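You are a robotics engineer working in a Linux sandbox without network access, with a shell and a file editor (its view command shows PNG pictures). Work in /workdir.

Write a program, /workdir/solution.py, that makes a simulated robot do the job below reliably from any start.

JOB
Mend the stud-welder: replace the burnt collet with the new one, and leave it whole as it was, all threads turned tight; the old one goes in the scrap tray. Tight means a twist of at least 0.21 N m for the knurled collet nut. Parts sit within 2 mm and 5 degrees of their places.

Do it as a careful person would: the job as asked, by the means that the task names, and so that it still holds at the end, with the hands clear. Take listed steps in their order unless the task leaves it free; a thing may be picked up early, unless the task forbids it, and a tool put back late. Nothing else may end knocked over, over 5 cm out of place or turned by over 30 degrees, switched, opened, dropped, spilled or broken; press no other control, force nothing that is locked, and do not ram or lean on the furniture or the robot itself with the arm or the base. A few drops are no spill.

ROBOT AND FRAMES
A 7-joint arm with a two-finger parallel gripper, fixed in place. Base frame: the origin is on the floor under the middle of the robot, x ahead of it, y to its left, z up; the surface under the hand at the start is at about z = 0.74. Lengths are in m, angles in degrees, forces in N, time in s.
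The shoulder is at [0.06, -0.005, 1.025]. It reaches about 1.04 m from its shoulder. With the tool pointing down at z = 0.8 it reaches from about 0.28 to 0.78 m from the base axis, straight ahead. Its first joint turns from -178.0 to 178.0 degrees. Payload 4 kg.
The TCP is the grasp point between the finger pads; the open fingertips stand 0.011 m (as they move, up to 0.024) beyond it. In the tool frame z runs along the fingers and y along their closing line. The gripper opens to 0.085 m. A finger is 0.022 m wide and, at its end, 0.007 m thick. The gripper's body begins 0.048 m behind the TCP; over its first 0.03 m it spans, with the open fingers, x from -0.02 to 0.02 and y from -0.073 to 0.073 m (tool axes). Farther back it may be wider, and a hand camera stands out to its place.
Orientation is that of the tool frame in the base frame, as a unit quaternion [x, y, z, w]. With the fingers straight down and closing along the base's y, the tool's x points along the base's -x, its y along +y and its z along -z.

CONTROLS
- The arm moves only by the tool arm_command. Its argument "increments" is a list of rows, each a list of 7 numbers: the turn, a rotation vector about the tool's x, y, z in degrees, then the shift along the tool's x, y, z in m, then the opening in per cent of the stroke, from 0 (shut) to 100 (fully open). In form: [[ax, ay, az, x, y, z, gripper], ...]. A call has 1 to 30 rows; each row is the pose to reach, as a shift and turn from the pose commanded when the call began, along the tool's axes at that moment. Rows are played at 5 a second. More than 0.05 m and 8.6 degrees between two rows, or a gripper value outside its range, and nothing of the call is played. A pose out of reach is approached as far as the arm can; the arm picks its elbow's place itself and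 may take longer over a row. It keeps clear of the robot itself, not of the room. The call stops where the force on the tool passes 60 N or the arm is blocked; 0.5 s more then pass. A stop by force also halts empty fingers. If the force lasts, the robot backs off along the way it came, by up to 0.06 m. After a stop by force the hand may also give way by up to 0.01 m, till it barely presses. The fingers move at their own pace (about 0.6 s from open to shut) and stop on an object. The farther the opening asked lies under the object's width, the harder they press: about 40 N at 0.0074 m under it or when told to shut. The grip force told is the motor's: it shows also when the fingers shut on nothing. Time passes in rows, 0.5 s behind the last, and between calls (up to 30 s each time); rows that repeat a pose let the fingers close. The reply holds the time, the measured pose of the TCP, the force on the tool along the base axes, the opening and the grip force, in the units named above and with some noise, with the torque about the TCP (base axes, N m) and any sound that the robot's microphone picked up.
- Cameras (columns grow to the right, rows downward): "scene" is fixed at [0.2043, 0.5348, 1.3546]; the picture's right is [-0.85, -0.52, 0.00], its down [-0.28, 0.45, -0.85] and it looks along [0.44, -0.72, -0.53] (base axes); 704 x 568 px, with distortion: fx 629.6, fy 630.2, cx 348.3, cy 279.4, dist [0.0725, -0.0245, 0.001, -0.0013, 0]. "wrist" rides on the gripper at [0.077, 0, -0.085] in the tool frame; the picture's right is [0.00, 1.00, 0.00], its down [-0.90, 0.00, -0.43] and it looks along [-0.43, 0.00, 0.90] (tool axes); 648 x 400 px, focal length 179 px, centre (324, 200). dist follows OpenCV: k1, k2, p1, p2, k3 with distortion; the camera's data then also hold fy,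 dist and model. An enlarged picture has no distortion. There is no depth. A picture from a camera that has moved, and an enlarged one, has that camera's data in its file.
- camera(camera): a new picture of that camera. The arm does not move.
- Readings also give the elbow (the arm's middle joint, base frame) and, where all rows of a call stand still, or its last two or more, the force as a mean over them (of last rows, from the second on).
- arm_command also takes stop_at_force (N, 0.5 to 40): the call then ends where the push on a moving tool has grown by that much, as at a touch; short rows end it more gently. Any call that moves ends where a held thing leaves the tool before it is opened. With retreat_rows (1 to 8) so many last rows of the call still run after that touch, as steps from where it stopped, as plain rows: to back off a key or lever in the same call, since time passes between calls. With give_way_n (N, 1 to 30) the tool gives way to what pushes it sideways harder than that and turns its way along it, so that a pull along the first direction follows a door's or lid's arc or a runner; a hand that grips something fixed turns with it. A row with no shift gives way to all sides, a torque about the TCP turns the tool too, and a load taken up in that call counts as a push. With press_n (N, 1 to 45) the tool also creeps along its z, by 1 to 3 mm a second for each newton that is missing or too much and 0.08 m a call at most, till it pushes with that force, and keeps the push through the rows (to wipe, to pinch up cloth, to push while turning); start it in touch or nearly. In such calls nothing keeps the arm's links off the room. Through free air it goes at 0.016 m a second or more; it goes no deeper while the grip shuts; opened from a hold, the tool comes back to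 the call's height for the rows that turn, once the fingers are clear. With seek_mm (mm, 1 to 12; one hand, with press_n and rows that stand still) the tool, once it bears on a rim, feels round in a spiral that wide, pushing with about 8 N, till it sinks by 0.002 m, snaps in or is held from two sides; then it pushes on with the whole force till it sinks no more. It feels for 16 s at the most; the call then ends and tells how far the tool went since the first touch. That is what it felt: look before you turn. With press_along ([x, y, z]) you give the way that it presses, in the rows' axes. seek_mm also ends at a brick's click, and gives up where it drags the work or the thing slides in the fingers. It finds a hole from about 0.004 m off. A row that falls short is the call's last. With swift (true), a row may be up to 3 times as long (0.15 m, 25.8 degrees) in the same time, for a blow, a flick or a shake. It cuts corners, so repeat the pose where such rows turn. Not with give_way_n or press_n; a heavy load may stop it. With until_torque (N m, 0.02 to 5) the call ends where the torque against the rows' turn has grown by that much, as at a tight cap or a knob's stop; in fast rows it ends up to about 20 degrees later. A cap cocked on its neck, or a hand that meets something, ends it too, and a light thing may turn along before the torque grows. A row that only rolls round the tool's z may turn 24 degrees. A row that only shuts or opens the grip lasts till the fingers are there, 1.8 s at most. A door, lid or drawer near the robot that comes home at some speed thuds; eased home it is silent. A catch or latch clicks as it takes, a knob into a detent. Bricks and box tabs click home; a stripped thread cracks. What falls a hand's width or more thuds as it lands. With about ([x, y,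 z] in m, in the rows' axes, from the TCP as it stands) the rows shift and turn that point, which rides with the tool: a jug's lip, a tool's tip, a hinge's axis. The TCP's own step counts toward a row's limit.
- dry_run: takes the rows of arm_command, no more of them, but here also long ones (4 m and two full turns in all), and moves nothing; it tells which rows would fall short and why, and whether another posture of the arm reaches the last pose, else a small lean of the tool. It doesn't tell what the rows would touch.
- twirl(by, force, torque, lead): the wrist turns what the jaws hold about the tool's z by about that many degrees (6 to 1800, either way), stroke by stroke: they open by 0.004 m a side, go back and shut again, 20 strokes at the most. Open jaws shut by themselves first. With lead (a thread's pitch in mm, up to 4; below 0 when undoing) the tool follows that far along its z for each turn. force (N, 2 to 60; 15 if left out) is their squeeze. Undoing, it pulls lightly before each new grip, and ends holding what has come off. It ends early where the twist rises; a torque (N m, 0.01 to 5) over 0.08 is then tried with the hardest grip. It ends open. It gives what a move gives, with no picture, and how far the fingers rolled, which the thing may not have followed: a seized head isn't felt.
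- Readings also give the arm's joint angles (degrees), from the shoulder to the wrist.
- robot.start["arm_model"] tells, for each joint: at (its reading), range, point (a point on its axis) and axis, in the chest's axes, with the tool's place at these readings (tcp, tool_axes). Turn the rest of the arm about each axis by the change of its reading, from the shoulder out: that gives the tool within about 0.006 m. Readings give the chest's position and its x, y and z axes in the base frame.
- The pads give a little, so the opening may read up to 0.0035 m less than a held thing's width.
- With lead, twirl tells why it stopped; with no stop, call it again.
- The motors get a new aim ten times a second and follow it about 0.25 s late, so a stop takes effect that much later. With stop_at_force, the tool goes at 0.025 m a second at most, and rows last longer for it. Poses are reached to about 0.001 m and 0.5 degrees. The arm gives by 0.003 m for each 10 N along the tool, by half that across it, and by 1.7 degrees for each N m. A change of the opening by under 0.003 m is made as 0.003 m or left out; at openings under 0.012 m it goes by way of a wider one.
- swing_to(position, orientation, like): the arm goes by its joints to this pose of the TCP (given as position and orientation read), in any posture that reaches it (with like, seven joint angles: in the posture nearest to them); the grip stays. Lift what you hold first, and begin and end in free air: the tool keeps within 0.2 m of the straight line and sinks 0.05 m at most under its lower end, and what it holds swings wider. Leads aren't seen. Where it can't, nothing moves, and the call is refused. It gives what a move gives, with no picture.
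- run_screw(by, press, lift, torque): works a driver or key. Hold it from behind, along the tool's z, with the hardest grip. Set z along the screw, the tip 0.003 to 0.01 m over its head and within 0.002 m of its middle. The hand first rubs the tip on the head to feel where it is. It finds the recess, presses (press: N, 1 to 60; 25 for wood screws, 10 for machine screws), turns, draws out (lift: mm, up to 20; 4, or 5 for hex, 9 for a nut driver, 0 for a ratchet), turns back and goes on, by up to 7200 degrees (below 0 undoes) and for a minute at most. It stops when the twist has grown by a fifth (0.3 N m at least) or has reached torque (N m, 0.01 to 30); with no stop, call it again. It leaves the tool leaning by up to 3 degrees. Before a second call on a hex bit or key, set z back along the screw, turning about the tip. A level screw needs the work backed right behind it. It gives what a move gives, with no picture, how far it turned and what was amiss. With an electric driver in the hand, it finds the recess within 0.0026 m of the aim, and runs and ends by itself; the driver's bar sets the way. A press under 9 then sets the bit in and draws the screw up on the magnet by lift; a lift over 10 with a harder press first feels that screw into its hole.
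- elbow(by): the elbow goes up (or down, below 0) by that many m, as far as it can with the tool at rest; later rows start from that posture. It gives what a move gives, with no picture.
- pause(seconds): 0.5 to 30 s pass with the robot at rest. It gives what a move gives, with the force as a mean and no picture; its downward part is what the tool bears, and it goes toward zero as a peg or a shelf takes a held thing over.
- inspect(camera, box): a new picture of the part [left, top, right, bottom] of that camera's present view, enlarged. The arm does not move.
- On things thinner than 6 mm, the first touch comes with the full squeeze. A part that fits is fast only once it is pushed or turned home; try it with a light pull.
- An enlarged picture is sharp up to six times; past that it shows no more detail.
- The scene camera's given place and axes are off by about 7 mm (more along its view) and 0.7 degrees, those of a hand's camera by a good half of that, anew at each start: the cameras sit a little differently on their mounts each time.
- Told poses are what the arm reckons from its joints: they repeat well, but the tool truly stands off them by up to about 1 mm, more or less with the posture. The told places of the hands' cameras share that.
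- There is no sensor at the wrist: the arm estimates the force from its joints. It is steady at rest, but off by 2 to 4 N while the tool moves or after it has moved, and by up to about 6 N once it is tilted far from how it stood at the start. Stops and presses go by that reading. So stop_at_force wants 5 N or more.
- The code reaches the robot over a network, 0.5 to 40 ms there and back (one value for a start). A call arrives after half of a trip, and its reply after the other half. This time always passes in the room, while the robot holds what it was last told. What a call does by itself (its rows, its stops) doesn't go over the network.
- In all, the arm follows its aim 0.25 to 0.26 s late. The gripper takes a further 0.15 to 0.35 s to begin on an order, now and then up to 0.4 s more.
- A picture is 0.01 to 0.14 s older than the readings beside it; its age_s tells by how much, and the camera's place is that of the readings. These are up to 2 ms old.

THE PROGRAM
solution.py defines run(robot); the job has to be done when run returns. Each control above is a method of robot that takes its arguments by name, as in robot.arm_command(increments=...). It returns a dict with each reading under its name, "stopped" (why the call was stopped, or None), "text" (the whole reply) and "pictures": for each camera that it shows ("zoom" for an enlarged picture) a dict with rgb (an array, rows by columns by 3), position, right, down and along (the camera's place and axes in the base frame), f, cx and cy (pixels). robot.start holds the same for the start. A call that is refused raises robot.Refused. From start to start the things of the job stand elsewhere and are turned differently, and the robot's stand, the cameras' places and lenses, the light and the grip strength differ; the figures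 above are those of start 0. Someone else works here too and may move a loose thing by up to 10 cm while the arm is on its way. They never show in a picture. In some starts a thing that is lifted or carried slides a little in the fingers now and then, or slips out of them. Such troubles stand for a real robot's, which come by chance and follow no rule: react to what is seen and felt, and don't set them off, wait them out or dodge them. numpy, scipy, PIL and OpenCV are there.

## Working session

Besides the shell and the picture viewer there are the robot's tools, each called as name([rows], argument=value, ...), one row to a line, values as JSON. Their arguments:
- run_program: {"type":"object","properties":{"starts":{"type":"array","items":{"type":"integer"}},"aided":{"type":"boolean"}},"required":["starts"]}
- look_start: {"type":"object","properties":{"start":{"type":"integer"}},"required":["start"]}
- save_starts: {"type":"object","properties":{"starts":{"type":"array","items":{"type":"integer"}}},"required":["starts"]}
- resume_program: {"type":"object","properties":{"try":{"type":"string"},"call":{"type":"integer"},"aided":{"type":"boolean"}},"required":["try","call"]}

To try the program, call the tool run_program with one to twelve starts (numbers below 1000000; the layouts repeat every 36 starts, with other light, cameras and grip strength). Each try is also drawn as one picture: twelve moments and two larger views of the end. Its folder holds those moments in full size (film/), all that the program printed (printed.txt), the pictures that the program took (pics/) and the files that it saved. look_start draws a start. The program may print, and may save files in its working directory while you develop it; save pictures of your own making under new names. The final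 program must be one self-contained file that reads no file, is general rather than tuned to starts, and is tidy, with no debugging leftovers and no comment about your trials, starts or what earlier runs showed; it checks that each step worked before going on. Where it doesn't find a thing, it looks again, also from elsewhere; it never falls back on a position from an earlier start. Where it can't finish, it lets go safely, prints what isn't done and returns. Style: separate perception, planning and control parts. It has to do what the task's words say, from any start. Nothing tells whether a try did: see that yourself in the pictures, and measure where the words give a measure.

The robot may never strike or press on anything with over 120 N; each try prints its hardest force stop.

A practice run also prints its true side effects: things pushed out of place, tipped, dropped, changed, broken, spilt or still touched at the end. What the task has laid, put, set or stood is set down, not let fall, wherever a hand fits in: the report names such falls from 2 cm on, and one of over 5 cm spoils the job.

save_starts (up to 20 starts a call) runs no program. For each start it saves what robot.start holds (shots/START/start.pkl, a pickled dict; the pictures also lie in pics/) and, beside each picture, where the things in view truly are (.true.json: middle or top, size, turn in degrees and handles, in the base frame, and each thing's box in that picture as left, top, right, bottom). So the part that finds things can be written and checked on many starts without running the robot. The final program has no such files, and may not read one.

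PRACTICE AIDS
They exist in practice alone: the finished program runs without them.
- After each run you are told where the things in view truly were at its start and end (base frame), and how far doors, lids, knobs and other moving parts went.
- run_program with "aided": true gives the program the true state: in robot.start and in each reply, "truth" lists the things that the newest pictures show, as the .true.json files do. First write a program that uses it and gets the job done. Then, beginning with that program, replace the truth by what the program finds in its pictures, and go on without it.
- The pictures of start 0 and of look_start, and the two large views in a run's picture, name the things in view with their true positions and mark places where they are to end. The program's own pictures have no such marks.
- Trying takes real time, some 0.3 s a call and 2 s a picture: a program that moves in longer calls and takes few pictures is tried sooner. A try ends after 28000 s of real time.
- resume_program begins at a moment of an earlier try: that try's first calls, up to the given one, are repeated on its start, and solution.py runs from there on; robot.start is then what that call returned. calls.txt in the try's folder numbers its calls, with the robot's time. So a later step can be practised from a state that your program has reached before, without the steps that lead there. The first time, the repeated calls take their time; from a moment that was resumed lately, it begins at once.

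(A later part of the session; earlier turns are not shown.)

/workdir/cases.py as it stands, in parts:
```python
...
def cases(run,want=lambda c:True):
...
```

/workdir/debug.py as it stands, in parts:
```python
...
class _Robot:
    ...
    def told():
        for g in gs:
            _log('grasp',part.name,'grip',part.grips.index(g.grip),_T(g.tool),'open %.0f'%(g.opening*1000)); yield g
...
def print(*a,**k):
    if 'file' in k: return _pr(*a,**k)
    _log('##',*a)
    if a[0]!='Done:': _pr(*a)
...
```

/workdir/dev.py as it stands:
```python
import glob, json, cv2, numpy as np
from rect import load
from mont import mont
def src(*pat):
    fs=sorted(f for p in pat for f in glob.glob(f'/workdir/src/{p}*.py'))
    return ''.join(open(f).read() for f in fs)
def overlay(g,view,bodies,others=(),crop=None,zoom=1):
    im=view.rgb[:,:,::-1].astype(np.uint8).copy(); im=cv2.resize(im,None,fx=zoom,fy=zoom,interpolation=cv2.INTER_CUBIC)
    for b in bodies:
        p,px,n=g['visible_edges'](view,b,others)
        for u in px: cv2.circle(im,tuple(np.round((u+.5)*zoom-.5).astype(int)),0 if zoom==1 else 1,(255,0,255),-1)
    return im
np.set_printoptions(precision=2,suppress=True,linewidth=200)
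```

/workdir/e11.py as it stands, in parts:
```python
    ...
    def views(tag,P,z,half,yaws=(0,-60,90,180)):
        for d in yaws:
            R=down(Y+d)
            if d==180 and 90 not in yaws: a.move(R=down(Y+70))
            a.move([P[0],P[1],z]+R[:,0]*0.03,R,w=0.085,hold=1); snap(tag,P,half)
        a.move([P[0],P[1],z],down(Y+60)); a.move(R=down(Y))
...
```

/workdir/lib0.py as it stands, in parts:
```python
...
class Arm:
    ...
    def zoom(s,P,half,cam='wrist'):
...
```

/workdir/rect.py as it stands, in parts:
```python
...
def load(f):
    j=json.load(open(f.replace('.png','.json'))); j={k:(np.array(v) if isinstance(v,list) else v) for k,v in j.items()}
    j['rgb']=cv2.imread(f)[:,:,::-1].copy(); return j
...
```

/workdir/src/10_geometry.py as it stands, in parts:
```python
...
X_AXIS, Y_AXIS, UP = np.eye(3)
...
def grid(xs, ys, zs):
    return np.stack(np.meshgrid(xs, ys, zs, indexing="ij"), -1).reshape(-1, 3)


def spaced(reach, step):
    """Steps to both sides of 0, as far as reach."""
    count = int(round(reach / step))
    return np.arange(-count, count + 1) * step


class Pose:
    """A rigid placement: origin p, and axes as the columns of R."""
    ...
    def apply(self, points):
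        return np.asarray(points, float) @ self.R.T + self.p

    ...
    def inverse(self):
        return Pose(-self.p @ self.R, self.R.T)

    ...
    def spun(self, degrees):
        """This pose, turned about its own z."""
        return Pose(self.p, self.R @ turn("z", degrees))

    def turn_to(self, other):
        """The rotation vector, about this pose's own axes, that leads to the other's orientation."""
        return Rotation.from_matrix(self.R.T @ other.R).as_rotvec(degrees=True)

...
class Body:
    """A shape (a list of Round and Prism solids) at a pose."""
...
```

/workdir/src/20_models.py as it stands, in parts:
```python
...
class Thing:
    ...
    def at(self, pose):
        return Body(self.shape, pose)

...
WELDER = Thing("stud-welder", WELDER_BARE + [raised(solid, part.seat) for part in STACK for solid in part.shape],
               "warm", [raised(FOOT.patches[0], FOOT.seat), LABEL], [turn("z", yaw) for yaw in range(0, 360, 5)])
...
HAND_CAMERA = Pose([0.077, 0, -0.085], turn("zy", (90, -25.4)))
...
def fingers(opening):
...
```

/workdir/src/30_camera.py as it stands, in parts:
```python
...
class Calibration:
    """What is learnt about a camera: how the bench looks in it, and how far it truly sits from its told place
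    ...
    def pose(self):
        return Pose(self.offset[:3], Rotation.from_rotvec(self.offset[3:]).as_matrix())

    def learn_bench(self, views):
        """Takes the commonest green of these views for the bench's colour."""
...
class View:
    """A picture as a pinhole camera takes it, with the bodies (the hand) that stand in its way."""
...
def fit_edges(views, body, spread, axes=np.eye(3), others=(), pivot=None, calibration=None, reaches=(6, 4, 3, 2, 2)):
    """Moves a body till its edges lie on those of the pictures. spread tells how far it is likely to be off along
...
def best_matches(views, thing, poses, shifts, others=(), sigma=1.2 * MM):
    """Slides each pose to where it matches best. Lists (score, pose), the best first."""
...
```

```bash
cd /workdir && sed -n 325,417p src/50_planning.py; sed -n 1,30p src/60_control.py
```

```text
def rough_grasps(part, pose, start, for_seating):
    """Yields (cost, grasp) for all that is in reach. A part that lies is best taken so that it can be stood up."""
    floor = part.at(pose).underside()
    for grip in part.grips:
        for line, tilt in product(closing_lines(grip, pose), (0, -8, 8, -15, 15, -24, 24, -30, -35, 35, 45, 55, 62)):
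            grasp = Grasp(grip, grip_pose(grip, pose, line, tilt, floor), grip.width)
            held = grasp.holding(part, pose)
            regrips = held.regrips_needed()
            if regrips is not None and in_reach(grasp.tool) and in_reach(grasp.hover):
                cost = abs(tilt) / 12 + 8 * abs(line[2]) + 6 * (grip is not part.grip)
                cost += winding(start, grasp.tool) / 400 + max(abs(posture(grasp.tool).roll) - 115, 0) / 20
                if for_seating and regrips:
                    lean, resting_tilt = held.resting_tilts()[0]
                    cost += 12 * regrips + lean / 20 + abs(resting_tilt) / 10
                yield cost, grasp


def plan_grasps(obstacles, part, pose, start, for_seating=True):
    """Yields the ways to take a part that the hand has room for, the best first."""
    obstacles = obstacles[(obstacles[:, 2] > part.at(pose).underside() + 2 * MM)
                          & (np.linalg.norm(obstacles - pose.p, axis=1) < 0.45)]

    @cache
    def space(grip, opening):
        return Space(np.vstack([obstacles, *(Body([solid], pose).skin() for solid in grip.spares)]), opening)

    def room(grasp):
        tool, shut, opened = grasp.tool, space(grasp.grip, grasp.grip.width), space(grasp.grip, grasp.opening)
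        if shut.lowest(tool) < BENCH - MM or shut.clearance(tool) < 0.5 * MM:
            return 0.0
        return min(opened.clearance(stage) for stage in (tool, tool.shifted(-0.02 * tool.axis), grasp.hover))

    ready = []
    for cost, rough in sorted(rough_grasps(part, pose, start, for_seating), key=lambda option: option[0]):
        while ready and ready[0][0] <= cost:
            yield ready.pop(0)[1]
        for drawback, grasp in squeezed_in(rough, pose):
            if (gap := room(grasp)) > MM:
                insort(ready, (cost + drawback + 3 * (1 - gap / Space.PLENTY) ** 3, grasp), key=lambda option: option[0])
                break
    yield from (grasp for _, grasp in ready)


def yaws_from(start):
    return [start.yaw + turned for turned in sorted(range(-180, 180, 15), key=abs)]


def plan_parkings(scene, held, start):
    """Yields tool poses that set the held part down, as upright as they can, on open bench near the welder."""
    obstacles = scene.obstacles()
    space = Space(obstacles, held.grip.width + 0.02, held)
    radius = np.linalg.norm(held.part.at(ORIGIN).corners()[:, :2], axis=1).max()
    cells, room = scene.bench.cells[::4, ::4], scene.bench.room(scene.bodies())[::4, ::4] - radius
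    merit = (np.minimum(room, 0.075) - 0.1 * np.linalg.norm(cells - scene.welder.p, axis=2)
             - 0.4 * np.maximum(abs(np.linalg.norm((cells - SHOULDER)[..., :2], axis=2) - 0.53) - 0.07, 0))
    spots = cells[room > 0.03][np.argsort(-merit[room > 0.03])][:90:3]
    for choosy, (lean, tilt) in product((True, False), held.resting_tilts() or [(0, 0.0)]):
        for spot, yaw in product(spots, yaws_from(start)):
            tool = held.tool_to_rest(spot, yaw, tilt)
            if in_reach(tool) and headroom(tool) > 0.08 and space.clearance(tool) > 0.02:
                if not choosy or lean < 45:
                    yield tool
                elif flat_distance(spot, start.p) > 0.05 and can_stand_up(obstacles, held.part, tool @ held.pose, tool):
                    yield tool


def can_stand_up(obstacles, part, pose, start):
    """Whether a part that lies at this pose can be taken so that it can be set down upright."""
    grasp = next(plan_grasps(obstacles, part, pose, start), None)
    return grasp and grasp.holding(part, pose).regrips_needed() <= 1


def plan_scrappings(scene, held, start):
    """Yields tool poses that set the held part down in the middle of the tray."""
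    space = Space(scene.obstacles(), held.grip.width + 0.02)
    tilts = sorted((tilt for _, tilt in held.resting_tilts()), key=abs) + [0.0]
    for tilt, yaw in product(tilts, yaws_from(start)):
        tool = held.tool_to_rest(scene.tray.p + TRAY_FLOOR * MM * UP, yaw, tilt)
        if in_reach(tool) and headroom(tool) > 0.05 and space.clearance(tool.shifted(0.012 * UP)) > 0.008:
            yield tool


def seating_yaw(welder, held=None):
    """The tool's yaw that has the fingers close across the line of the welder's legs."""
    if held and not held.part.is_round:
        return welder.yaw - (tool_pose(welder.p, 0, held.slant) @ held.pose).yaw
    tilt = held.slant if held else 0.0
    poses = [tool_pose(welder.p + 0.15 * UP, welder.yaw + 90 * side, tilt) for side in SIDES]
    return min(poses, key=lambda tool: abs(posture(tool).roll)).yaw


# ======================================================================================================
# Control
# ======================================================================================================

class Arm:
    """Moves the tool along poses in the base frame, and keeps track of what the hand holds."""

    def __init__(self, robot, scene):
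        self.robot, self.scene = robot, scene
        self.held, self.sounds = None, []
        self._read(robot.start)
        self.aim, self.opening = self.pose, FULLY_OPEN

    def _read(self, reply):
        self.pose = Pose(reply["position"], Rotation.from_quat(reply["orientation"]).as_matrix())
        self.width, self.stopped, self.joints = reply["grip_width"], reply["stopped"] or "", reply["joint angles"]
        self.sounds.append(str(reply.get("heard") or ""))
        if self.held and (self.width < self.held.grip.width - 6 * MM or "left the tool" in self.stopped):
            self._lose_part()

    def _lose_part(self):
        held, self.held = self.held, None
        self.scene.lose(held.part, self.pose @ held.pose)
        self._read(self.robot.pause(seconds=3))
        self.aim = self.pose
        raise Mishap(f"the {held.part.name} slipped out of the fingers")

    def _rows(self, poses):
        """The poses as rows, with turns that wind on past half a circle."""
        rows, turned = [], np.zeros(3)
```

```bash
cd /workdir && cat src/80_handling.py src/90_job.py; cat debug.py; cat /tmp/c.py
```

```text
class Handler:
    """Takes parts, sets them down, and works the welder's thread and snap fit."""
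    STROKE = 100                # of the wrist between the welder's legs
    TIGHT, FIRM = 0.25, 0.45    # N m: a reading that shows the nut tight, and one that leaves room for its noise
    NUDGES = [np.zeros(3)] + [turn("z", angle) @ [radius, 0, 0] for radius in (0.8 * MM, 1.6 * MM)
                              for angle in (0, 180, 90, 270, 45, 225, 135, 315)]

    def __init__(self, arm, eyes, scene):
        self.arm, self.eyes, self.scene = arm, eyes, scene

    def fetch(self, part, for_seating=True):
        """Ends with the part in the hand; for seating, in a grip that can hold it upright over the welder."""
        arm = self.arm
        for _ in range(5):
            if arm.held is None:
                self._pick(part, for_seating)
            if not for_seating or arm.held.regrips_needed() == 0:
                return
            self.park()
        raise Mishap(f"the {part.name} won't stand upright")

    def _pick(self, part, for_seating):
        arm, scene = self.arm, self.scene
        pose = scene.parts[part] if scene.on_spindle(part) else self.eyes.find(part)
        if part is NUT and scene.is_seated(NUT, THREAD_LENGTH):
            grip, pose = NUT.grip, self._unscrew()
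        else:
            grasps = islice(plan_grasps(scene.obstacles(part), part, pose, arm.aim, for_seating), 30)
            grip, pose = self._reach_round(part, grasps)
            self._shut_on(part, grip)
        arm.held = Held.between_pads(part, grip, arm.pose.inverse() @ pose)
        del scene.parts[part]
        arm.rise(0.025, step=3 * MM)

    def _reach_round(self, part, grasps):
        """Brings the open fingers round a part, in the first grasp that the arm reaches. Returns that one's grip,
        and the part's pose as seen from there."""
        arm = self.arm
        grasp = next((grasp for grasp in grasps if arm.travel(grasp.hover, grasp.opening, [grasp.tool])), None)
        if grasp is None:
            self.scene.lose(part, self.scene.parts[part])
            raise Mishap(f"the hand can't get at the {part.name}")
        if arm.feel_to(grasp.tool.p, 8.0):
            if np.linalg.norm(arm.pose.p - grasp.tool.p) > 3 * MM:
                self.scene.lose(part, self.scene.parts[part])
                raise Mishap(f"the fingers met something on their way to the {part.name}")
            arm.rise(0.7 * MM)
        return grasp.grip, self.eyes.confirm(part)

    def _shut_on(self, part, grip):
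        self.arm.set_opening(0.0)
        if not -4 * MM < self.arm.width - grip.width < 2.5 * MM:
            self.arm.set_opening(min(max(self.arm.width, grip.width) + 0.01, FULLY_OPEN))
            self.scene.lose(part, self.scene.parts[part])
            raise Mishap(f"the fingers missed the {part.name}")

    def _release(self):
        arm = self.arm
        held, arm.held = arm.held, None
        self.scene.parts[held.part] = arm.pose @ held.pose
        arm.set_opening(held.grip.width + 0.012)

    def _height_over(self, level):
        return self.arm.held.part.at(self.arm.pose @ self.arm.held.pose).underside() - level

    def _lower_onto(self, level):
        """Lowers the held part till it bears on something. Returns how far above the level that is."""
        self.arm.feel_to(self.arm.aim.p - (self._height_over(level) + 0.02) * UP)
        return self._height_over(level)

    def _set_down(self, options, level):
        arm = self.arm
        if not any(arm.travel(tool.shifted(0.03 * UP), onward=[tool]) for tool in islice(options, 30)):
            raise Mishap(f"the hand finds no way to set the {arm.held.part.name} down")
        self.eyes.look_in_hand()
        if self._lower_onto(level) > 3 * MM:
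            self.eyes.look_in_hand()
            if self._lower_onto(level) > 6 * MM:
                self.scene.bench.block(arm.held.part.at(arm.pose @ arm.held.pose))
                raise Mishap(f"something is in the way under the {arm.held.part.name}")
        self._release()
        arm.rise(0.04)

    def park(self):
        self._set_down(plan_parkings(self.scene, self.arm.held, self.arm.aim), BENCH)

    def put_in_tray(self):
        self._set_down(plan_scrappings(self.scene, self.arm.held, self.arm.aim), BENCH + TRAY_FLOOR * MM)

    def slip_on(self, above_seat=0.0):
        """Lowers the held part onto the welder, feeling for the way if it meets a rim, and lets go there."""
        arm, scene, part = self.arm, self.scene, self.arm.held.part
        yaw, level = seating_yaw(scene.welder, arm.held), scene.seat(part).p[2] + above_seat
        if not arm.travel(arm.held.tool_to_seat(scene.welder.p + (part.entry + 0.022) * UP, yaw)):
            self.park()
            raise Mishap(f"the hand can't bring the {part.name} over the welder")
        self.eyes.look_in_hand(over_welder=True)
        if arm.held.regrips_needed() != 0:
            raise Mishap(f"the {part.name} has turned in the fingers")
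        height = scene.welder.p[2] + part.entry + 0.006
        for nudge in self.NUDGES:
            tool = arm.held.tool_to_seat(at_height(scene.welder.p + nudge, height), yaw)
            arm.move(Pose(at_height(arm.aim.p, tool.p[2]), arm.aim.R) if nudge.any() else tool, tool, step=0.01)
            gap = self._lower_onto(level)
            if gap > 2.5 * MM and not nudge.any():
                self.eyes.look_in_hand()
                gap = self._height_over(level)
            if gap <= 2.5 * MM:
                self._release()
                return
            height = level + gap + 3 * MM
        arm.rise(scene.welder.p[2] + part.entry + 0.02 - level - gap, step=5 * MM)
        self.park()
        raise Mishap(f"the {part.name} won't go on")

    # ---- the nut's thread

    def _nut_grip(self, turned):
        """The tool round the nut, wherever on its thread that is, turned anticlockwise from between the legs."""
        point = self.scene.seat(NUT).p + (THREAD_LENGTH + MM + fingertip(NUT.grip.width)) * UP
        return tool_pose(point, seating_yaw(self.scene.welder) + turned)

    def _unscrew(self):
        """Undoes the nut stroke by stroke, till it follows a light pull. Returns its pose, held."""
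        arm, half, pull = self.arm, self.STROKE / 2, 3 * MM
        self._reach_round(NUT, [Grasp(NUT.grip, self._nut_grip(0), NUT.grip.width + 0.01)])
        for _ in range(int(1.6 * THREAD_LENGTH / THREAD_PITCH * 360 / self.STROKE)):
            arm.move(self._nut_grip(-half))
            self._shut_on(NUT, NUT.grip)
            arm.move(self._nut_grip(half).shifted(THREAD_PITCH * self.STROKE / 360 * UP))
            before = arm.pose.p[2]
            arm.rise(pull, step=MM)
            risen = arm.pose.p[2] - before
            if risen > 0.65 * pull:
                arm.rise(0.004, step=MM)
                arm.move(Pose(arm.aim.p, self._nut_grip(0).R))
                return self.scene.seat(NUT).shifted((THREAD_LENGTH + arm.pose.p[2] - before) * UP)
            arm.move(self._nut_grip(half))
            arm.set_opening(NUT.grip.width + 0.008)
        raise GiveUp("the nut doesn't come off")

    def _tighten(self, degrees, squeeze, torque):
        self.arm.opening = NUT.grip.width + 0.008
        self.arm.move(self._nut_grip(degrees / 2))
        return self.arm.screw_in(degrees, squeeze, torque)

    def screw_down(self):
        """Runs the nut down its thread till two strokes in a row find it tight, and gives it a last firm twist."""
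        tight_strokes = 0
        for _ in range(int(2 * THREAD_LENGTH / THREAD_PITCH * 360 / self.STROKE)):
            tight_strokes = tight_strokes + 1 if self._tighten(self.STROKE, 30, self.TIGHT) else 0
            if tight_strokes == 2:
                self._tighten(0.8 * self.STROKE, 45, self.FIRM)
                self.scene.parts[NUT] = self.scene.seat(NUT)
                break
        self.arm.move(self._nut_grip(0))
        if tight_strokes < 2:
            self.scene.lose(NUT, self.scene.parts[NUT])
            raise Mishap("the nut doesn't get tight")

    # ---- the foot's snap fit

    def press_foot(self):
        """Pushes the foot home with the fingertips on the rim of its shroud."""
        arm, opening = self.arm, 0.02
        rim = FOOT.at(self.scene.seat(FOOT)).corners()[:, 2].max()
        tool = tool_pose(at_height(self.scene.welder.p, rim + fingertip(opening)), arm.aim.yaw)
        arm.move(Pose(at_height(arm.aim.p, tool.p[2] + 0.015), arm.aim.R), tool.shifted(0.015 * UP))
        arm.set_opening(opening)
        if not arm.feel_to(tool.p - 4 * MM * UP) or arm.pose.p[2] > tool.p[2] + 5 * MM:
            raise Mishap("the gun foot isn't on its pins")
        arm.press(36.0, seconds=2)


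# ======================================================================================================
# The job
# ======================================================================================================

class Job:
    ATTEMPTS = 5

    def __init__(self, robot):
        self.robot, self.scene = robot, Scene()
        self.arm = Arm(robot, self.scene)
        self.eyes = Eyes(robot, self.arm, self.scene)
        self.hands = Handler(self.arm, self.eyes, self.scene)

    def steps(self):
        return [("find the welder", self.eyes.survey),
                ("find the scrap tray", self.eyes.find_tray),
                ("find the new collet", lambda: self.eyes.find(NEW_COLLET)),
                ("take the gun foot off", lambda: self.take_off(FOOT)),
                ("take the spatter guard off", lambda: self.take_off(GUARD)),
                ("unscrew the collet nut", lambda: self.take_off(NUT)),
                ("put the burnt collet in the scrap tray", self.scrap),
                ("fit the new collet", lambda: self.put_on(NEW_COLLET)),
                ("screw the collet nut on tight", lambda: self.put_on(NUT)),
                ("fit the spatter guard", lambda: self.put_on(GUARD)),
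                ("fit the gun foot", lambda: self.put_on(FOOT))]

    def run(self):
        steps = self.steps()
        try:
            while steps:
                self.persist(steps[0][1])
                print("Done:", steps.pop(0)[0])
        except (GiveUp, Mishap, self.robot.Refused) as trouble:
            print(f"Stopping, as {trouble}. Not done:", "; ".join(name for name, _ in steps))
        self.withdraw()

    def persist(self, step):
        """Runs a step till it works. Each one goes on from whatever state a mishap has left."""
        for _ in range(self.ATTEMPTS):
            try:
                return step()
            except Mishap as mishap:
                print(f"Trying again, as {mishap}")
                self.back_off()
        raise GiveUp("one step failed again and again")

    def back_off(self):
        try:
            self.arm.rise(0.03, step=5 * MM)
            self.arm.untangle()
        except Mishap as mishap:
            print(f"While backing off, {mishap}")

    def take_off(self, part):
        self.hands.fetch(part, for_seating=False)
        self.hands.park()

    def scrap(self):
        if not self.is_scrapped():
            self.hands.fetch(BURNT_COLLET, for_seating=False)
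            self.eyes.find_tray()
            self.hands.put_in_tray()
            if not self.is_scrapped():
                raise Mishap("the burnt collet isn't in the tray")

    def is_scrapped(self):
        if self.arm.held or self.scene.on_spindle(BURNT_COLLET):
            return False
        self.eyes.find(BURNT_COLLET)
        self.eyes.find_tray()
        return self.scene.in_tray(BURNT_COLLET)

    def put_on(self, part):
        loose_at = THREAD_LENGTH if part is NUT else 0.0
        if not self.scene.is_seated(part, loose_at):
            self.hands.fetch(part)
            self.arm.sounds.clear()
            self.hands.slip_on(loose_at)
        if part is NUT:
            self.hands.screw_down()
        if part is FOOT:
            self.hands.press_foot()
        self.eyes.find(part)
        unheard = part is FOOT and not any("snap" in sound for sound in self.arm.sounds)
        if not self.scene.is_seated(part, margin=(0.6 if unheard else 2) * MM):
            raise Mishap(f"the {part.name} doesn't sit in its place")

    def withdraw(self):
        """Sets down whatever is still held, and takes the hand clear."""
        arm = self.arm
        try:
            if arm.held:
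                self.persist(lambda: arm.held and self.hands.park())
            if self.scene.bench:
                arm.travel(tool_pose(at_height(0.35 * SHOULDER + 0.65 * arm.aim.p, 1.03), arm.aim.yaw), FULLY_OPEN)
        except (GiveUp, Mishap, self.robot.Refused) as trouble:
            print(f"The hand isn't clear, as {trouble}")


def run(robot):
    Job(robot).run()


# ---- development wrapper (not part of the final program)
import pickle as _pk, time as _tm
np.set_printoptions(precision=1, suppress=True, linewidth=200)
_LOG=open('log.txt','w'); _CASES=[]; _S={}
_NAMES={'new collet':('new collet',27),'burnt collet':('burnt collet',27),'collet nut':('knurled collet nut',10),'spatter guard':('white spatter guard',8),'gun foot':('gun foot',13.6)}
def _log(*a): print('[%3d %4.0f]'%(_S.get('n',0),_S.get('t',0)),*a,file=_LOG,flush=True)
class _Robot:
    def __init__(s,r): s._r=r; s.start=r.start; s.Refused=r.Refused
    def __getattr__(s,k):
        f=getattr(s._r,k)
        def g(**kw):
            r=f(**kw); _S['n']=_S.get('n',0)+1
            if 'time' in r: _S['t']=r['time']; _S['r']=r
            if 'truth' in r: _S['truth']=r['truth']
            if r.get('heard'): _log('   heard',r['heard'])
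            if k=='twirl': _log('   twirl',r.get('fingers rolled'),(r['stopped'] or '')[-30:],'z %.1f'%(r['position'][2]*1000),np.array(r['ft_torque'])*10)
            if 'would fall short' in r: _log('   dry',r['would fall short'][:150])
            if k=='arm_command' and 'short' in r['text']: _log('   short',r['text'][:250])
            if 0 and k=='elbow': _log('   elbow',r['joint angles'],(np.array(r['position'])-_S['job'].arm.aim.p)*1000)
            if 'press_n' in kw: _log('   press z %.1f'%(r['position'][2]*1000),r['ft_force'])
            if r.get('stopped') and k=='arm_command' and 'changed by as much' not in r['stopped']: _log('   stop',r['stopped'])
            j=r.get('joint angles')
            if j is not None and 'position' in r:
                e=posture(Pose(r['position'],Rotation.from_quat(r['orientation']).as_matrix())).roll-j[6]
                if abs(e)>_S.get('je',25)+3: _S['je']=abs(e); _log('   roll estimate off by %.0f'%e,j)
            return r
        return g
def _err(part,pose):
    n,h=_NAMES[part.name]
    for t in _S.get('truth') or []:
        if t['name']==n and pose: return 'err %s tilt %s'%((pose.apply([0,0,h*MM])-t['centre'])*1000,t.get('tilt'))
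    return ''
def _P(p): return p and '%s lean %.1f yaw %.1f'%(p.p*1000,p.lean,p.yaw)
def _wrap(name,show,cls=None):
    f=getattr(cls,name) if cls else globals()[name]
    def g(*a,**k):
        t=_tm.process_time(); r=f(*a,**k); s=show(r,*a,**k)
        if s is not None: _log(name,s,'(%.1fs)'%(_tm.process_time()-t) if _tm.process_time()-t>1 else '')
        return r
    setattr(cls,name,g) if cls else globals().__setitem__(name,g)
_fe=fit_edges
def fit_edges(*a,**k):
    r=_fe(*a,**k); _S.setdefault('sup',[]).append(round(r.support,2)); return r
def _sup(): s=_S.get('sup',[]); _S['sup']=[]; return s if len(s)<7 else 'max %.2f of %d'%(max(s),len(s))
def _dump(v): return dict(picture=dict(rgb=v.rgb.astype('u1'),position=v.told.p,right=v.told.R[:,0],down=v.told.R[:,1],along=v.told.R[:,2],f=v.f,cx=v.centre[0],cy=v.centre[1]),offset=v.calibration.offset,bench=v.calibration.bench,screens=[(b.pose.p,b.pose.R) for b in v.screens],width=v.width)
_ov=Eyes._view
def _view(s,p): v=_ov(s,p); v.width=s.arm.width; return v
Eyes._view=_view
def _case(kind,views,part,pose,r,**k):
    W=_S['job'].scene; q=lambda p:p and (p.p,p.R)
    _CASES.append(dict(kind=kind,n=_S['n'],views=[_dump(v) for v in views],part=part.name,pose=q(pose),result=q(r),truth=_S.get('truth'),welder=q(W.welder),parts={p.name:q(x) for p,x in W.parts.items()},**k))
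def _loc(r,views,part,near,others,guesses=()):
    _case('locate',views,part,guesses[0] if guesses else None,r.pose,near=near,support=r.support); _sup(); return f'{part.name} {len(views)}v near {near*1000} -> sup {r.support:.2f} {_P(r.pose)} {_err(part,r.pose)}'
_wrap('locate',_loc)
def _ag(r,v,part,pose,o): _case('again',[v],part,pose,r); return f'{part.name} moved {r and (r.p-pose.p)*1000} {_err(part,r)} {_sup()}'
_wrap('locate_again',_ag)
def _ih(r,v,part,pose,tool): _case('hand',[v],part,pose,r,tool=(tool.p,tool.R)); return f'{part.name} slid {r and (r.p-pose.p)@tool.R*1000} turned {r and pose.turn_to(r)} {_err(part,r)} {_sup()}'
_wrap('locate_in_hand',_ih)
_wrap('spot_welder',lambda r,v:_P(r) or 'None')
_wrap('_measure_welder',lambda r,s,w:f'{_P(r)} mount {s.calibration.offset*([1000]*3+[57.3]*3)} {_sup()}',Eyes)
_wrap('find_tray',lambda r,s:_P(s.scene.tray),Eyes)
_wrap('look_in_hand',lambda r,s,over_welder=False:f'welder {_P(s.scene.welder)} {_sup()}' if over_welder else None,Eyes)
_T=lambda t:t and '%s angles %s posture %s'%(t.p*1000,tool_angles(t),np.array(posture(t))*[1000,1,1,1])
_rr=Handler._reach_round
def _reach_round(s,part,gs):
    def told():
        for g in gs:
            _log('grasp',part.name,'grip',part.grips.index(g.grip),_T(g.tool),'open %.0f'%(g.opening*1000)); yield g
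    return _rr(s,part,told())
Handler._reach_round=_reach_round
_wrap('_release',lambda r,s:_T(s.arm.pose),Handler)
_wrap('_lower_onto',lambda r,s,l:'gap %.1f F %s off %s'%(r*1000,_S['r']['ft_force'],(s.arm.pose.p-s.arm.aim.p)*1000),Handler)
_wrap('_unscrew',lambda r,s:_P(r),Handler)
_pr=print
def print(*a,**k):
    if 'file' in k: return _pr(*a,**k)
    _log('##',*a)
    if a[0]!='Done:': _pr(*a)
def run(robot):
    try: _S['job']=Job(_Robot(robot)); EXPERIMENT(_S['job'])
    finally:
        b=_S['job'].scene.bench
        _pk.dump(dict(cases=_CASES,overviews=[_dump(v) for v in _S['job'].eyes.overviews],bench=b and (b.cells,b.height,b.top)),open('cases.pkl','wb'))
def EXPERIMENT(job): job.run()
exec(open('/workdir/cases.py').read())
import glob
cal=Calibration()
fs=[f for f in sorted(glob.glob('/workdir/runs/034_start125/pics/*zoom.png')) if int(f.split('/')[-1][:3])<33]
cal.learn_bench([View(load('/workdir/runs/034_start125/pics/000_wrist.png'),cal)])
def mk(f):
    j=load(f); v=View(j,cal); tool=v.told@HAND_CAMERA.inverse(); v.screens=[Body(fingers(.085),tool)]; return v
welder=Pose([.6374,-.0812,.74]); views=[]; ims=[]
for f in fs:
    views.append(mk(f))
    if len(views) == 1:
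        poses = [welder.spun(half + yaw) for half in (0, 180) for yaw in spaced(6, 2)]
        m=best_matches(views, WELDER, poses, grid(spaced(0.024, 0.002), spaced(0.024, 0.002), [0.0])); print([(round(s,3),p.p*1000,round(p.yaw)) for s,p in m[:5]])
        welder = m[0][1]
    fit = fit_edges(views, WELDER.at(welder), [0.01, 0.01, 0, 0, 0, 0.05], calibration=cal, reaches=(12, 8, 5, 3, 2, 2))
    welder = fit.pose; print(f[-12:],fit.support,welder.p*1000,welder.yaw,cal.offset*([1000]*3+[57.3]*3))
sheet([edgeview(v,WELDER.at(welder),(),450) for v in views],'v/c.png',3)
```

View /workdir/v/c.png

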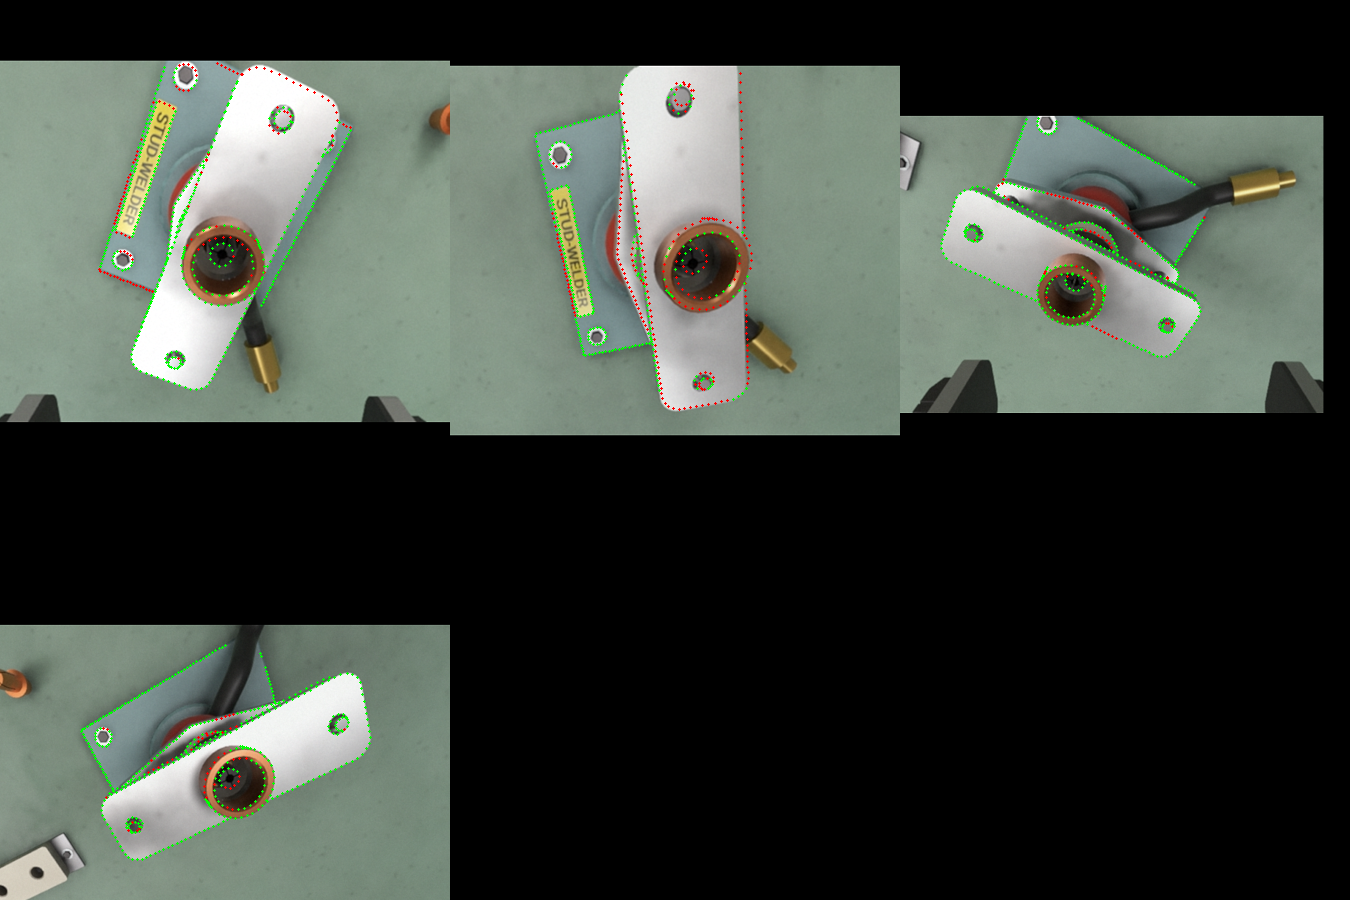

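```bash
cd /workdir && sed -n 1,45p runs/034_start125/calls.txt | cut -c1-200; ls runs/034_start125/pics | head -40; head -20 runs/034_start125/log.txt | cut -c1-250; for f in runs/034_start125/pics/0[12]*zoom.json; do echo $f; python3 -c "
import json,sys; j=json.load(open('$f')); print({k:j[k] for k in j if k in ('age_s','position','f','cx','cy')})"; done
```

```text
1 12.4 s swing_to
2 13.3 s arm_command
3 13.3 s camera
4 20.2 s arm_command
5 20.2 s camera
6 22.8 s arm_command
7 22.8 s camera
8 25.3 s arm_command
9 25.3 s camera
10 27.4 s arm_command
11 27.4 s camera
12 28.2 s dry_run
13 32.1 s arm_command
14 33.6 s elbow
15 33.6 s inspect
16 33.9 s dry_run
17 36.0 s arm_command
18 36.0 s inspect
19 36.2 s dry_run
20 38.5 s arm_command
21 38.5 s inspect
22 38.8 s dry_run
23 41.3 s arm_command
24 41.3 s inspect
25 41.6 s dry_run
26 44.4 s arm_command
27 46.2 s elbow
28 46.2 s inspect
29 46.6 s dry_run
30 48.7 s arm_command
31 48.7 s inspect
32 51.2 s arm_command
33 53.0 s swing_to
34 53.9 s arm_command
35 53.9 s camera
36 60.6 s arm_command
37 60.6 s camera
38 63.1 s arm_command
39 63.1 s camera
40 65.6 s arm_command
41 65.6 s camera
42 67.8 s arm_command
43 67.8 s camera
44 69.1 s dry_run
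45 73.0 s arm_command
000_scene.json
000_scene.png
000_wrist.json
000_wrist.png
004_wrist.json
004_wrist.png
007_wrist.json
007_wrist.png
009_wrist.json
009_wrist.png
012_wrist.json
012_wrist.png
014_wrist.json
014_wrist.png
019_zoom.json
019_zoom.png
022_zoom.json
022_zoom.png
026_zoom.json
026_zoom.png
029_zoom.json
029_zoom.png
034_zoom.json
034_zoom.png
037_zoom.json
037_zoom.png
042_wrist.json
042_wrist.png
045_wrist.json
045_wrist.png
047_wrist.json
047_wrist.png
050_wrist.json
050_wrist.png
052_wrist.json
052_wrist.png
057_zoom.json
057_zoom.png
060_zoom.json
060_zoom.png
[  3   13] spot_welder [637.4 -81.2 740. ] lean 0.0 yaw 0.0 (4.4s)
[ 31   49] ## Trying again, as the close-ups of the welder don't agree
[ 35   54] spot_welder [640.7 -80.3 740. ] lean 0.0 yaw 0.0 (4.2s)
[ 63   90] _measure_welder [640.2 -79.5 740. ] lean 0.0 yaw -0.1 mount [-1.5  1.8  0.4  0.2 -0.3 -0.2] max 0.87 of 12 (2.0s)
[ 63   90] grasp gun foot grip 0 [640.2 -79.5 885.9] angles [-90.1   0.    0. ] posture [609.3   0.   66.1 -82.8] open 58
[ 67   98] locate_again gun foot moved [-0.  -0.1  0. ] err [ 0.2  0.4 -0.1] tilt 0 [0.84] 
[ 69  102]    heard pop
[ 72  106] locate_in_hand gun foot slid [-0.1  0.1 -0. ] turned [-0.  0. -0.] err [0.5 0.6 0.5] tilt 0 max 0.76 of 36 
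[ 73  110] _lower_onto gap 0.2 F [1.4, 2.0, -2.0] off [ 0.4 -0.1  0. ] 
[ 74  112] _release [ 579.9 -299.6  763.8] angles [-90.3   0.1   0.1] posture [599.3   0.1  52.8 -60.6] 
[ 75  113] grasp spatter guard grip 0 [640.2 -79.5 856.5] angles [-90.1   0.    0. ] posture [601.8   0.   62.2 -82.8] open 60
[ 80  122] locate_again spatter guard moved [ 0.1 -0.3  0. ] err [0.3 0.2 0. ] tilt 0 [0.75] 
[ 85  130] locate_in_hand spatter guard slid [-0.  -0.  -0.5] turned [-0.3 -0.  -0. ] err [0.7 0.2 0.3] tilt 1 max 0.62 of 30 
[ 86  134] _lower_onto gap 0.8 F [2.0, 1.0, 0.5] off [ 0.7 -0.   0. ] 
[ 87  135] _release [ 480.6 -178.9  763.7] angles [-89.9   0.2   0. ] posture [458.    0.3  33.2 -67.1] 
[ 88  136] grasp collet nut grip 0 [640.2 -79.5 853.6] angles [-90.1   0.    0. ] posture [601.1   0.   61.8 -82.8] open 42
[ 93  145] locate_again collet nut moved [-0.2 -0.1  0. ] err [0.  0.4 0. ] tilt 0 [0.86] 
[ 94  145] @@ start yaw [-90.0]
[113  168] @@ probe 1 0:0.16/0.2 0.3:0.15/0.2 0.6:0.12/0.6 1:0.13/1.1 1.5:0.11/1.6 2:0.08/2.0 3:0.07/3.0 4:0.03/3.9 6:0.07/5.9 9:0.08/9.0 12:-0.02/11.9 16:0.07/15.9 20:-0.04/20.0 25:0.02/25.1 30:0.06/30.1 40:0.02/40.0 [-50.0]
[121  187]    twirl 100.0  z 852.8 [-6.2  2.5  0.2]
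runs/034_start125/pics/019_zoom.json
{'position': [0.6192, -0.0368, 1.0346], 'f': 464.3, 'cx': 321.4, 'cy': 293.3, 'age_s': 0.08}
runs/034_start125/pics/022_zoom.json
{'position': [0.605, -0.0513, 1.0238], 'f': 407.1, 'cx': 225.1, 'cy': 350.0, 'age_s': 0.095}
runs/034_start125/pics/026_zoom.json
{'position': [0.7199, -0.0687, 1.0435], 'f': 513.6, 'cx': 381.3, 'cy': 244.4, 'age_s': 0.099}
runs/034_start125/pics/029_zoom.json
{'position': [0.6822, -0.0558, 1.0242], 'f': 419.0, 'cx': 224.6, 'cy': 332.2, 'age_s': 0.093}
```

```bash
cd /workdir && export OMP_NUM_THREADS=1 && cat > /tmp/c2.py <<'E'
exec(open('/workdir/cases.py').read())
import glob
R='/workdir/runs/034_start125/pics/'
cal=Calibration()
cal.learn_bench([View(load(R+'000_wrist.png'),cal)])
def mk(f):
    j=load(f); v=View(j,cal); tool=v.told@HAND_CAMERA.inverse(); v.screens=[Body(fingers(.085),tool)]; return v
fs=sorted(glob.glob(R+'*zoom.png'))
A=[mk(f) for f in fs[:6]]; B=[mk(f) for f in fs[6:12]]
cal.offset=np.array([-1.5,1.8,0.4,0.2,-0.3,-0.2])/([1000]*3+[57.3]*3)
w=Pose([.6402,-.0795,.74])
fit=fit_edges(B,WELDER.at(w),[0.01,0.01,0,0,0,0.05],calibration=cal,reaches=(3,2,2)); w=fit.pose
print('B',fit.support,w.p*1000,cal.offset*([1000]*3+[57.3]*3))
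for f,v in zip(fs,A+B):
    s0=fit_edges([v],WELDER.at(w),[1e-5]*3+[0]*3,reaches=(2,2)).support
    g=fit_edges([v],WELDER.at(w),[0.003]*3+[0.02]*3,pivot=w.p+.12*UP,reaches=(12,8,5,3,2,2))
    print(f[-12:],'%.2f -> %.2f'%(s0,g.support),(g.pose.apply(.12*UP)-w.apply(.12*UP))*1000,w.turn_to(g.pose))
fit=fit_edges(A,WELDER.at(w),[0.01,0.01,0,0,0,0.05],calibration=cal,reaches=(12,8,5,3,2,2)); 
print('A from good',fit.support,fit.pose.p*1000,cal.offset*([1000]*3+[57.3]*3))
cal.offset=np.zeros(6); welder=Pose([.6374,-.0812,.74]); views=[]
for v in A:
    views.append(v)
    if len(views) == 1:
        poses = [welder.spun(half + yaw) for half in (0, 180) for yaw in spaced(6, 2)]
        welder=best_matches(views, WELDER, poses, grid(spaced(0.024, 0.002), spaced(0.024, 0.002), [0.0]))[0][1]
    fit = fit_edges(views, WELDER.at(welder), [0.01, 0.01, 0, 0, 0, 0.05], calibration=cal, reaches=(12, 8, 5, 3, 2, 2))
    welder = fit.pose; print('%.2f'%fit.support,welder.p*1000,welder.yaw,cal.offset*([1000]*3+[57.3]*3))
E
python3 /tmp/c2.py
```

```text
B 0.8028520213078045 [640.24 -79.5  740.  ] [-1.54  1.81  0.43  0.15 -0.28 -0.18]
019_zoom.png 0.46 -> 0.87 [0.36 1.53 1.09] [ 0.28 -0.2   0.1 ]
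022_zoom.png 0.74 -> 0.85 [-0.36 -0.12  0.1 ] [ 0.12 -0.12  0.04]
026_zoom.png 0.81 -> 0.83 [ 0.17 -0.07  0.18] [ 0.13  0.05 -0.01]
029_zoom.png 0.82 -> 0.84 [ 0.05 -0.1   0.3 ] [-0.01  0.16  0.02]
034_zoom.png 0.78 -> 0.81 [-0.18 -0.04  0.05] [ 0.01 -0.06 -0.02]
037_zoom.png 0.78 -> 0.81 [-0.09 -0.18 -0.21] [0.14 0.04 0.05]
057_zoom.png 0.82 -> 0.87 [-0.21 -0.17  0.18] [ 0.13 -0.07  0.  ]
060_zoom.png 0.78 -> 0.85 [ 0.18 -0.07  0.15] [ 0.11 -0.14  0.02]
064_zoom.png 0.82 -> 0.83 [-0.03 -0.09 -0.08] [ 0.12  0.08 -0.03]
067_zoom.png 0.83 -> 0.85 [0.05 0.12 0.17] [-0.02  0.19 -0.01]
072_zoom.png 0.80 -> 0.80 [-0.07  0.1   0.26] [ 0.01 -0.06 -0.01]
075_zoom.png 0.78 -> 0.80 [-0.02 -0.17 -0.01] [ 0.15 -0.03  0.06]
A from good 0.741085277468208 [640.24 -79.57 740.  ] [-1.38  1.89  0.16  0.16 -0.35 -0.17]
0.87 [640.99 -76.39 740.  ] -0.04072790751553545 [ 0.25 -0.34  0.69 -0.02 -0.54 -0.26]
0.84 [637.89 -77.45 740.  ] -0.08161083872462081 [-3.32 -0.21 -0.05  0.02 -0.45 -0.24]
0.70 [640.19 -78.84 740.  ] -0.1457964184223993 [-1.83  1.97  0.08  0.22 -0.36 -0.05]
0.72 [640.17 -78.96 740.  ] -0.28742467195285315 [-1.9   2.29  0.81  0.31 -0.39  0.03]
0.73 [640.31 -79.43 740.  ] -0.044869850854102666 [-1.79  1.89  0.54  0.19 -0.26 -0.19]
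0.74 [640.24 -79.57 740.  ] -0.09218963657288873 [-1.38  1.89  0.16  0.16 -0.36 -0.17]
```

```bash
cd /workdir && cat ed.py && cat exp_drop.py && for d in runs/033_*; do echo -n "$d "; grep -c elbow $d/calls.txt; done; grep -h "_measure_welder" runs/03[3-6]_*/log.txt | cut -c1-170 | head -50
```

```text
def sub(f,a,b,n=1):
    s=open(f).read(); assert s.count(a)>=1,(f,a); open(f,'w').write(s.replace(a,b,n))
def between(f,a,b,new):
    s=open(f).read(); i=s.index(a); j=s.index(b,i) if b else len(s); open(f,'w').write(s[:i]+new+s[j:])
NDROP=6
def EXPERIMENT(job):
    arm,hands,scene=job.arm,job.hands,job.scene
    rng=np.random.default_rng(int(job.robot.start['pictures']['wrist']['rgb'].sum())+SEED)
    for name,step in job.steps()[:3]: job.persist(step)
    def hover(): return arm.held.tool_to_seat(scene.welder.p+(arm.held.part.entry+0.022)*UP,seating_yaw(scene.welder,arm.held))
    def drop_on_way(goal):
        space=Space(scene.obstacles(),max(arm.opening,arm.width),arm.held)
        poses=path_through(arm.aim,next(plan_routes(space,arm.aim,goal)),0.03)
        poses=poses[:rng.integers(2,len(poses)+1)]
        if len(poses)>20: arm._play(poses[:-20]); poses=poses[-20:]
        held,arm.held=arm.held,None
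        rows=arm._rows(poses)
        for r in rows[-2:]: r[6]=(held.grip.width+0.012)/FULLY_OPEN*100
        arm._read(job.robot.arm_command(increments=rows)); arm.aim=poses[-1]; arm.opening=held.grip.width+0.012
        scene.lose(held.part,arm.pose@held.pose); arm._read(job.robot.pause(seconds=2))
        _log('@@ DROP',held.part.name,'from',scene.welder.undo((arm.pose@held.pose).p)*1000)
        job.back_off()
    job.ATTEMPTS=3
    def torture(part):
        try:
            job.persist(lambda: hands.fetch(part))
            for i in range(NDROP):
                try:
                    if rng.random()<.5 or flat_distance(arm.aim.p,scene.welder.p)<.12:
                        arm.travel(hover()); drop_on_way(next(plan_parkings(scene,arm.held,arm.aim)).shifted(.03*UP))
                    else: drop_on_way(hover())
                except Mishap as m: _log('@@ real',m); job.back_off()
                n=_S['n']; job.persist(lambda: hands.fetch(part)); _log('@@ OK',part.name,'calls',_S['n']-n)
            job.persist(lambda: job.take_off(part)); return True
        except GiveUp as g:
            _log('@@ FAIL',part.name,g)
            job.eyes.overview(); job.robot.camera(camera='scene'); _log('@@',[t for t in _S['truth'] if t['name']==_NAMES[part.name][0]])
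            if arm.held: arm._read(job.robot.arm_command(increments=[[0,0,0,0,0,0,100]])); arm.held=None; arm.opening=FULLY_OPEN
    chosen=PICK[rng.integers(len(PICK))]
    for part in (FOOT,GUARD,NUT,BURNT_COLLET,NEW_COLLET):
        if part is chosen: torture(part); return
        job.persist(job.scrap if part is BURNT_COLLET else lambda: job.take_off(part))
SEED=0
PICK=[NUT,NEW_COLLET,NUT,NEW_COLLET,BURNT_COLLET]
runs/033_start116 11
runs/033_start120 6
runs/033_start121 7
runs/033_start122 16
runs/033_start123 5
runs/033_start124 5
runs/033_start125 8
runs/033_start126 4
runs/033_start127 4
runs/033_start40 13
[ 33   51] _measure_welder [ 590.4 -130.1  740. ] lean 0.0 yaw 0.0 mount [ 1.3 -0.6 -4.1 -0.2  0.1  0.1] [0.82, 0.83, 0.82, 0.82, 0.81, 0.8] (2.7s)
[ 34   51] _measure_welder [ 254.5 -579.6  740. ] lean 0.0 yaw -44.9 mount [ 1.8 -1.4 -6.8 -0.1  0.5  0. ] [0.91, 0.91, 0.89, 0.88, 0.88, 0.87] (2.6s)
[ 30   37] _measure_welder [ 589.8 -180.3  740. ] lean 0.0 yaw 0.0 mount [-2.   0.6  0.1 -0.2 -0.3  0.3] [0.87, 0.86, 0.86, 0.85, 0.85, 0.85] (2.7s)
[ 33   44] _measure_welder [ 590.5 -130.5  740. ] lean 0.0 yaw -0.0 mount [-0.4 -1.5 -1.9 -0.3 -0.1 -0. ] [0.82, 0.82, 0.81, 0.82, 0.8, 0.8] (2.9s)
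[ 35   55] _measure_welder [ 640.3 -280.   740. ] lean 0.0 yaw 0.2 mount [ 0.1  3.   1.8  0.2 -0.2 -0.3] [0.87, 0.83, 0.82, 0.8, 0.8, 0.81] (2.8s)
[ 31   46] _measure_welder [ 640.6 -230.1  740. ] lean 0.0 yaw -0.1 mount [ 1.3 -0.  -4.8  0.1 -0.2  0.1] [0.82, 0.82, 0.82, 0.82, 0.81, 0.8] (2.7s)
[ 31   51] _measure_welder [640.  -79.5 740. ] lean 0.0 yaw 0.2 mount [-1.7  1.7  0.5  0.1 -0.2 -0.4] [0.86, 0.85, 0.84, 0.83, 0.82, 0.81] (2.9s)
[ 30   48] _measure_welder [ 589.7 -180.2  740. ] lean 0.0 yaw -0.0 mount [-4.  -0.2  2.2 -0.2  0.  -0.2] [0.91, 0.89, 0.88, 0.87, 0.86, 0.86] (2.7s)
[ 32   45] _measure_welder [ 590.1 -280.4  740. ] lean 0.0 yaw 0.1 mount [-3.2  1.7  2.5  0.4 -0.2 -0.3] [0.84, 0.84, 0.84, 0.84, 0.83, 0.83] (2.8s)
[ 33   46] _measure_welder [639.5 -80.5 740. ] lean 0.0 yaw 0.0 mount [ 1.3  2.7 -0.6  0.2  0.3  0. ] [0.86, 0.86, 0.85, 0.84, 0.84, 0.83] (2.8s)
[ 32   52] _measure_welder [ 590.2 -130.1  740. ] lean 0.0 yaw 0.2 mount [ 1.2 -0.6 -3.8 -0.1  0.2 -0.1] [0.81, 0.82, 0.83, 0.82, 0.82, 0.82] (2.0s)
[ 34   48] _measure_welder [ 254.5 -579.6  740. ] lean 0.0 yaw -45.0 mount [ 1.8 -1.5 -6.8 -0.1  0.5  0.1] [0.92, 0.91, 0.9, 0.88, 0.88, 0.87] (2.0s)
[ 30   35] _measure_welder [ 589.9 -180.3  740. ] lean 0.0 yaw 0.1 mount [-1.9  0.8 -0.  -0.2 -0.3  0.2] [0.86, 0.86, 0.85, 0.84, 0.84, 0.85] (2.0s)
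[ 63   90] _measure_welder [640.2 -79.5 740. ] lean 0.0 yaw -0.1 mount [-1.5  1.8  0.4  0.2 -0.3 -0.2] max 0.87 of 12 (2.0s)
[ 32   53] _measure_welder [ 590.4 -130.   740. ] lean 0.0 yaw 0.0 mount [ 1.4 -0.6 -3.9 -0.2  0.1  0.1] [0.81, 0.82, 0.81, 0.82, 0.8, 0.8] (2.3s)
[ 34   48] _measure_welder [ 254.5 -579.7  740. ] lean 0.0 yaw -45.1 mount [ 2.  -1.3 -7.  -0.1  0.4  0.2] [0.91, 0.91, 0.9, 0.88, 0.88, 0.87] (2.2s)
[ 31   49] _measure_welder [640.  -79.4 740. ] lean 0.0 yaw 0.1 mount [-1.7  1.7  0.3  0.1 -0.2 -0.3] [0.86, 0.86, 0.84, 0.83, 0.83, 0.82] (2.3s)
[ 32   44] _measure_welder [ 590.2 -280.4  740. ] lean 0.0 yaw 0.0 mount [-3.1  1.8  2.6  0.4 -0.2 -0.2] [0.84, 0.84, 0.85, 0.84, 0.83, 0.83] (2.3s)
[ 31   45] _measure_welder [ 690.  -229.4  740. ] lean 0.0 yaw 0.1 mount [-0.7  0.2  9.9 -0.3 -0.2 -0.2] [0.89, 0.86, 0.84, 0.84, 0.84, 0.84] (2.9s)
[ 29   49] _measure_welder [ 689.  -130.5  740. ] lean 0.0 yaw 0.1 mount [ 0.5  2.6  9.1 -0.   0.1 -0.1] [0.93, 0.93, 0.91, 0.89, 0.89, 0.89] (2.9s)
[ 32   54] _measure_welder [ 590.3 -130.1  740. ] lean 0.0 yaw 0.1 mount [ 1.3 -0.7 -3.7 -0.2  0.2  0. ] [0.81, 0.82, 0.83, 0.83, 0.81, 0.81] (2.9s)
[ 34   51] _measure_welder [ 254.5 -579.6  740. ] lean 0.0 yaw -44.9 mount [ 1.8 -1.4 -6.8 -0.1  0.5  0. ] [0.91, 0.91, 0.89, 0.88, 0.88, 0.87] (2.8s)
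[ 31   52] _measure_welder [640.  -79.5 740. ] lean 0.0 yaw 0.1 mount [-1.7  1.8  0.5  0.1 -0.2 -0.4] [0.87, 0.86, 0.83, 0.83, 0.82, 0.82] (2.9s)
[ 32   46] _measure_welder [ 590.2 -280.4  740. ] lean 0.0 yaw 0.1 mount [-3.2  1.7  2.5  0.4 -0.2 -0.3] [0.84, 0.84, 0.84, 0.84, 0.83, 0.83] (3.0s)
```

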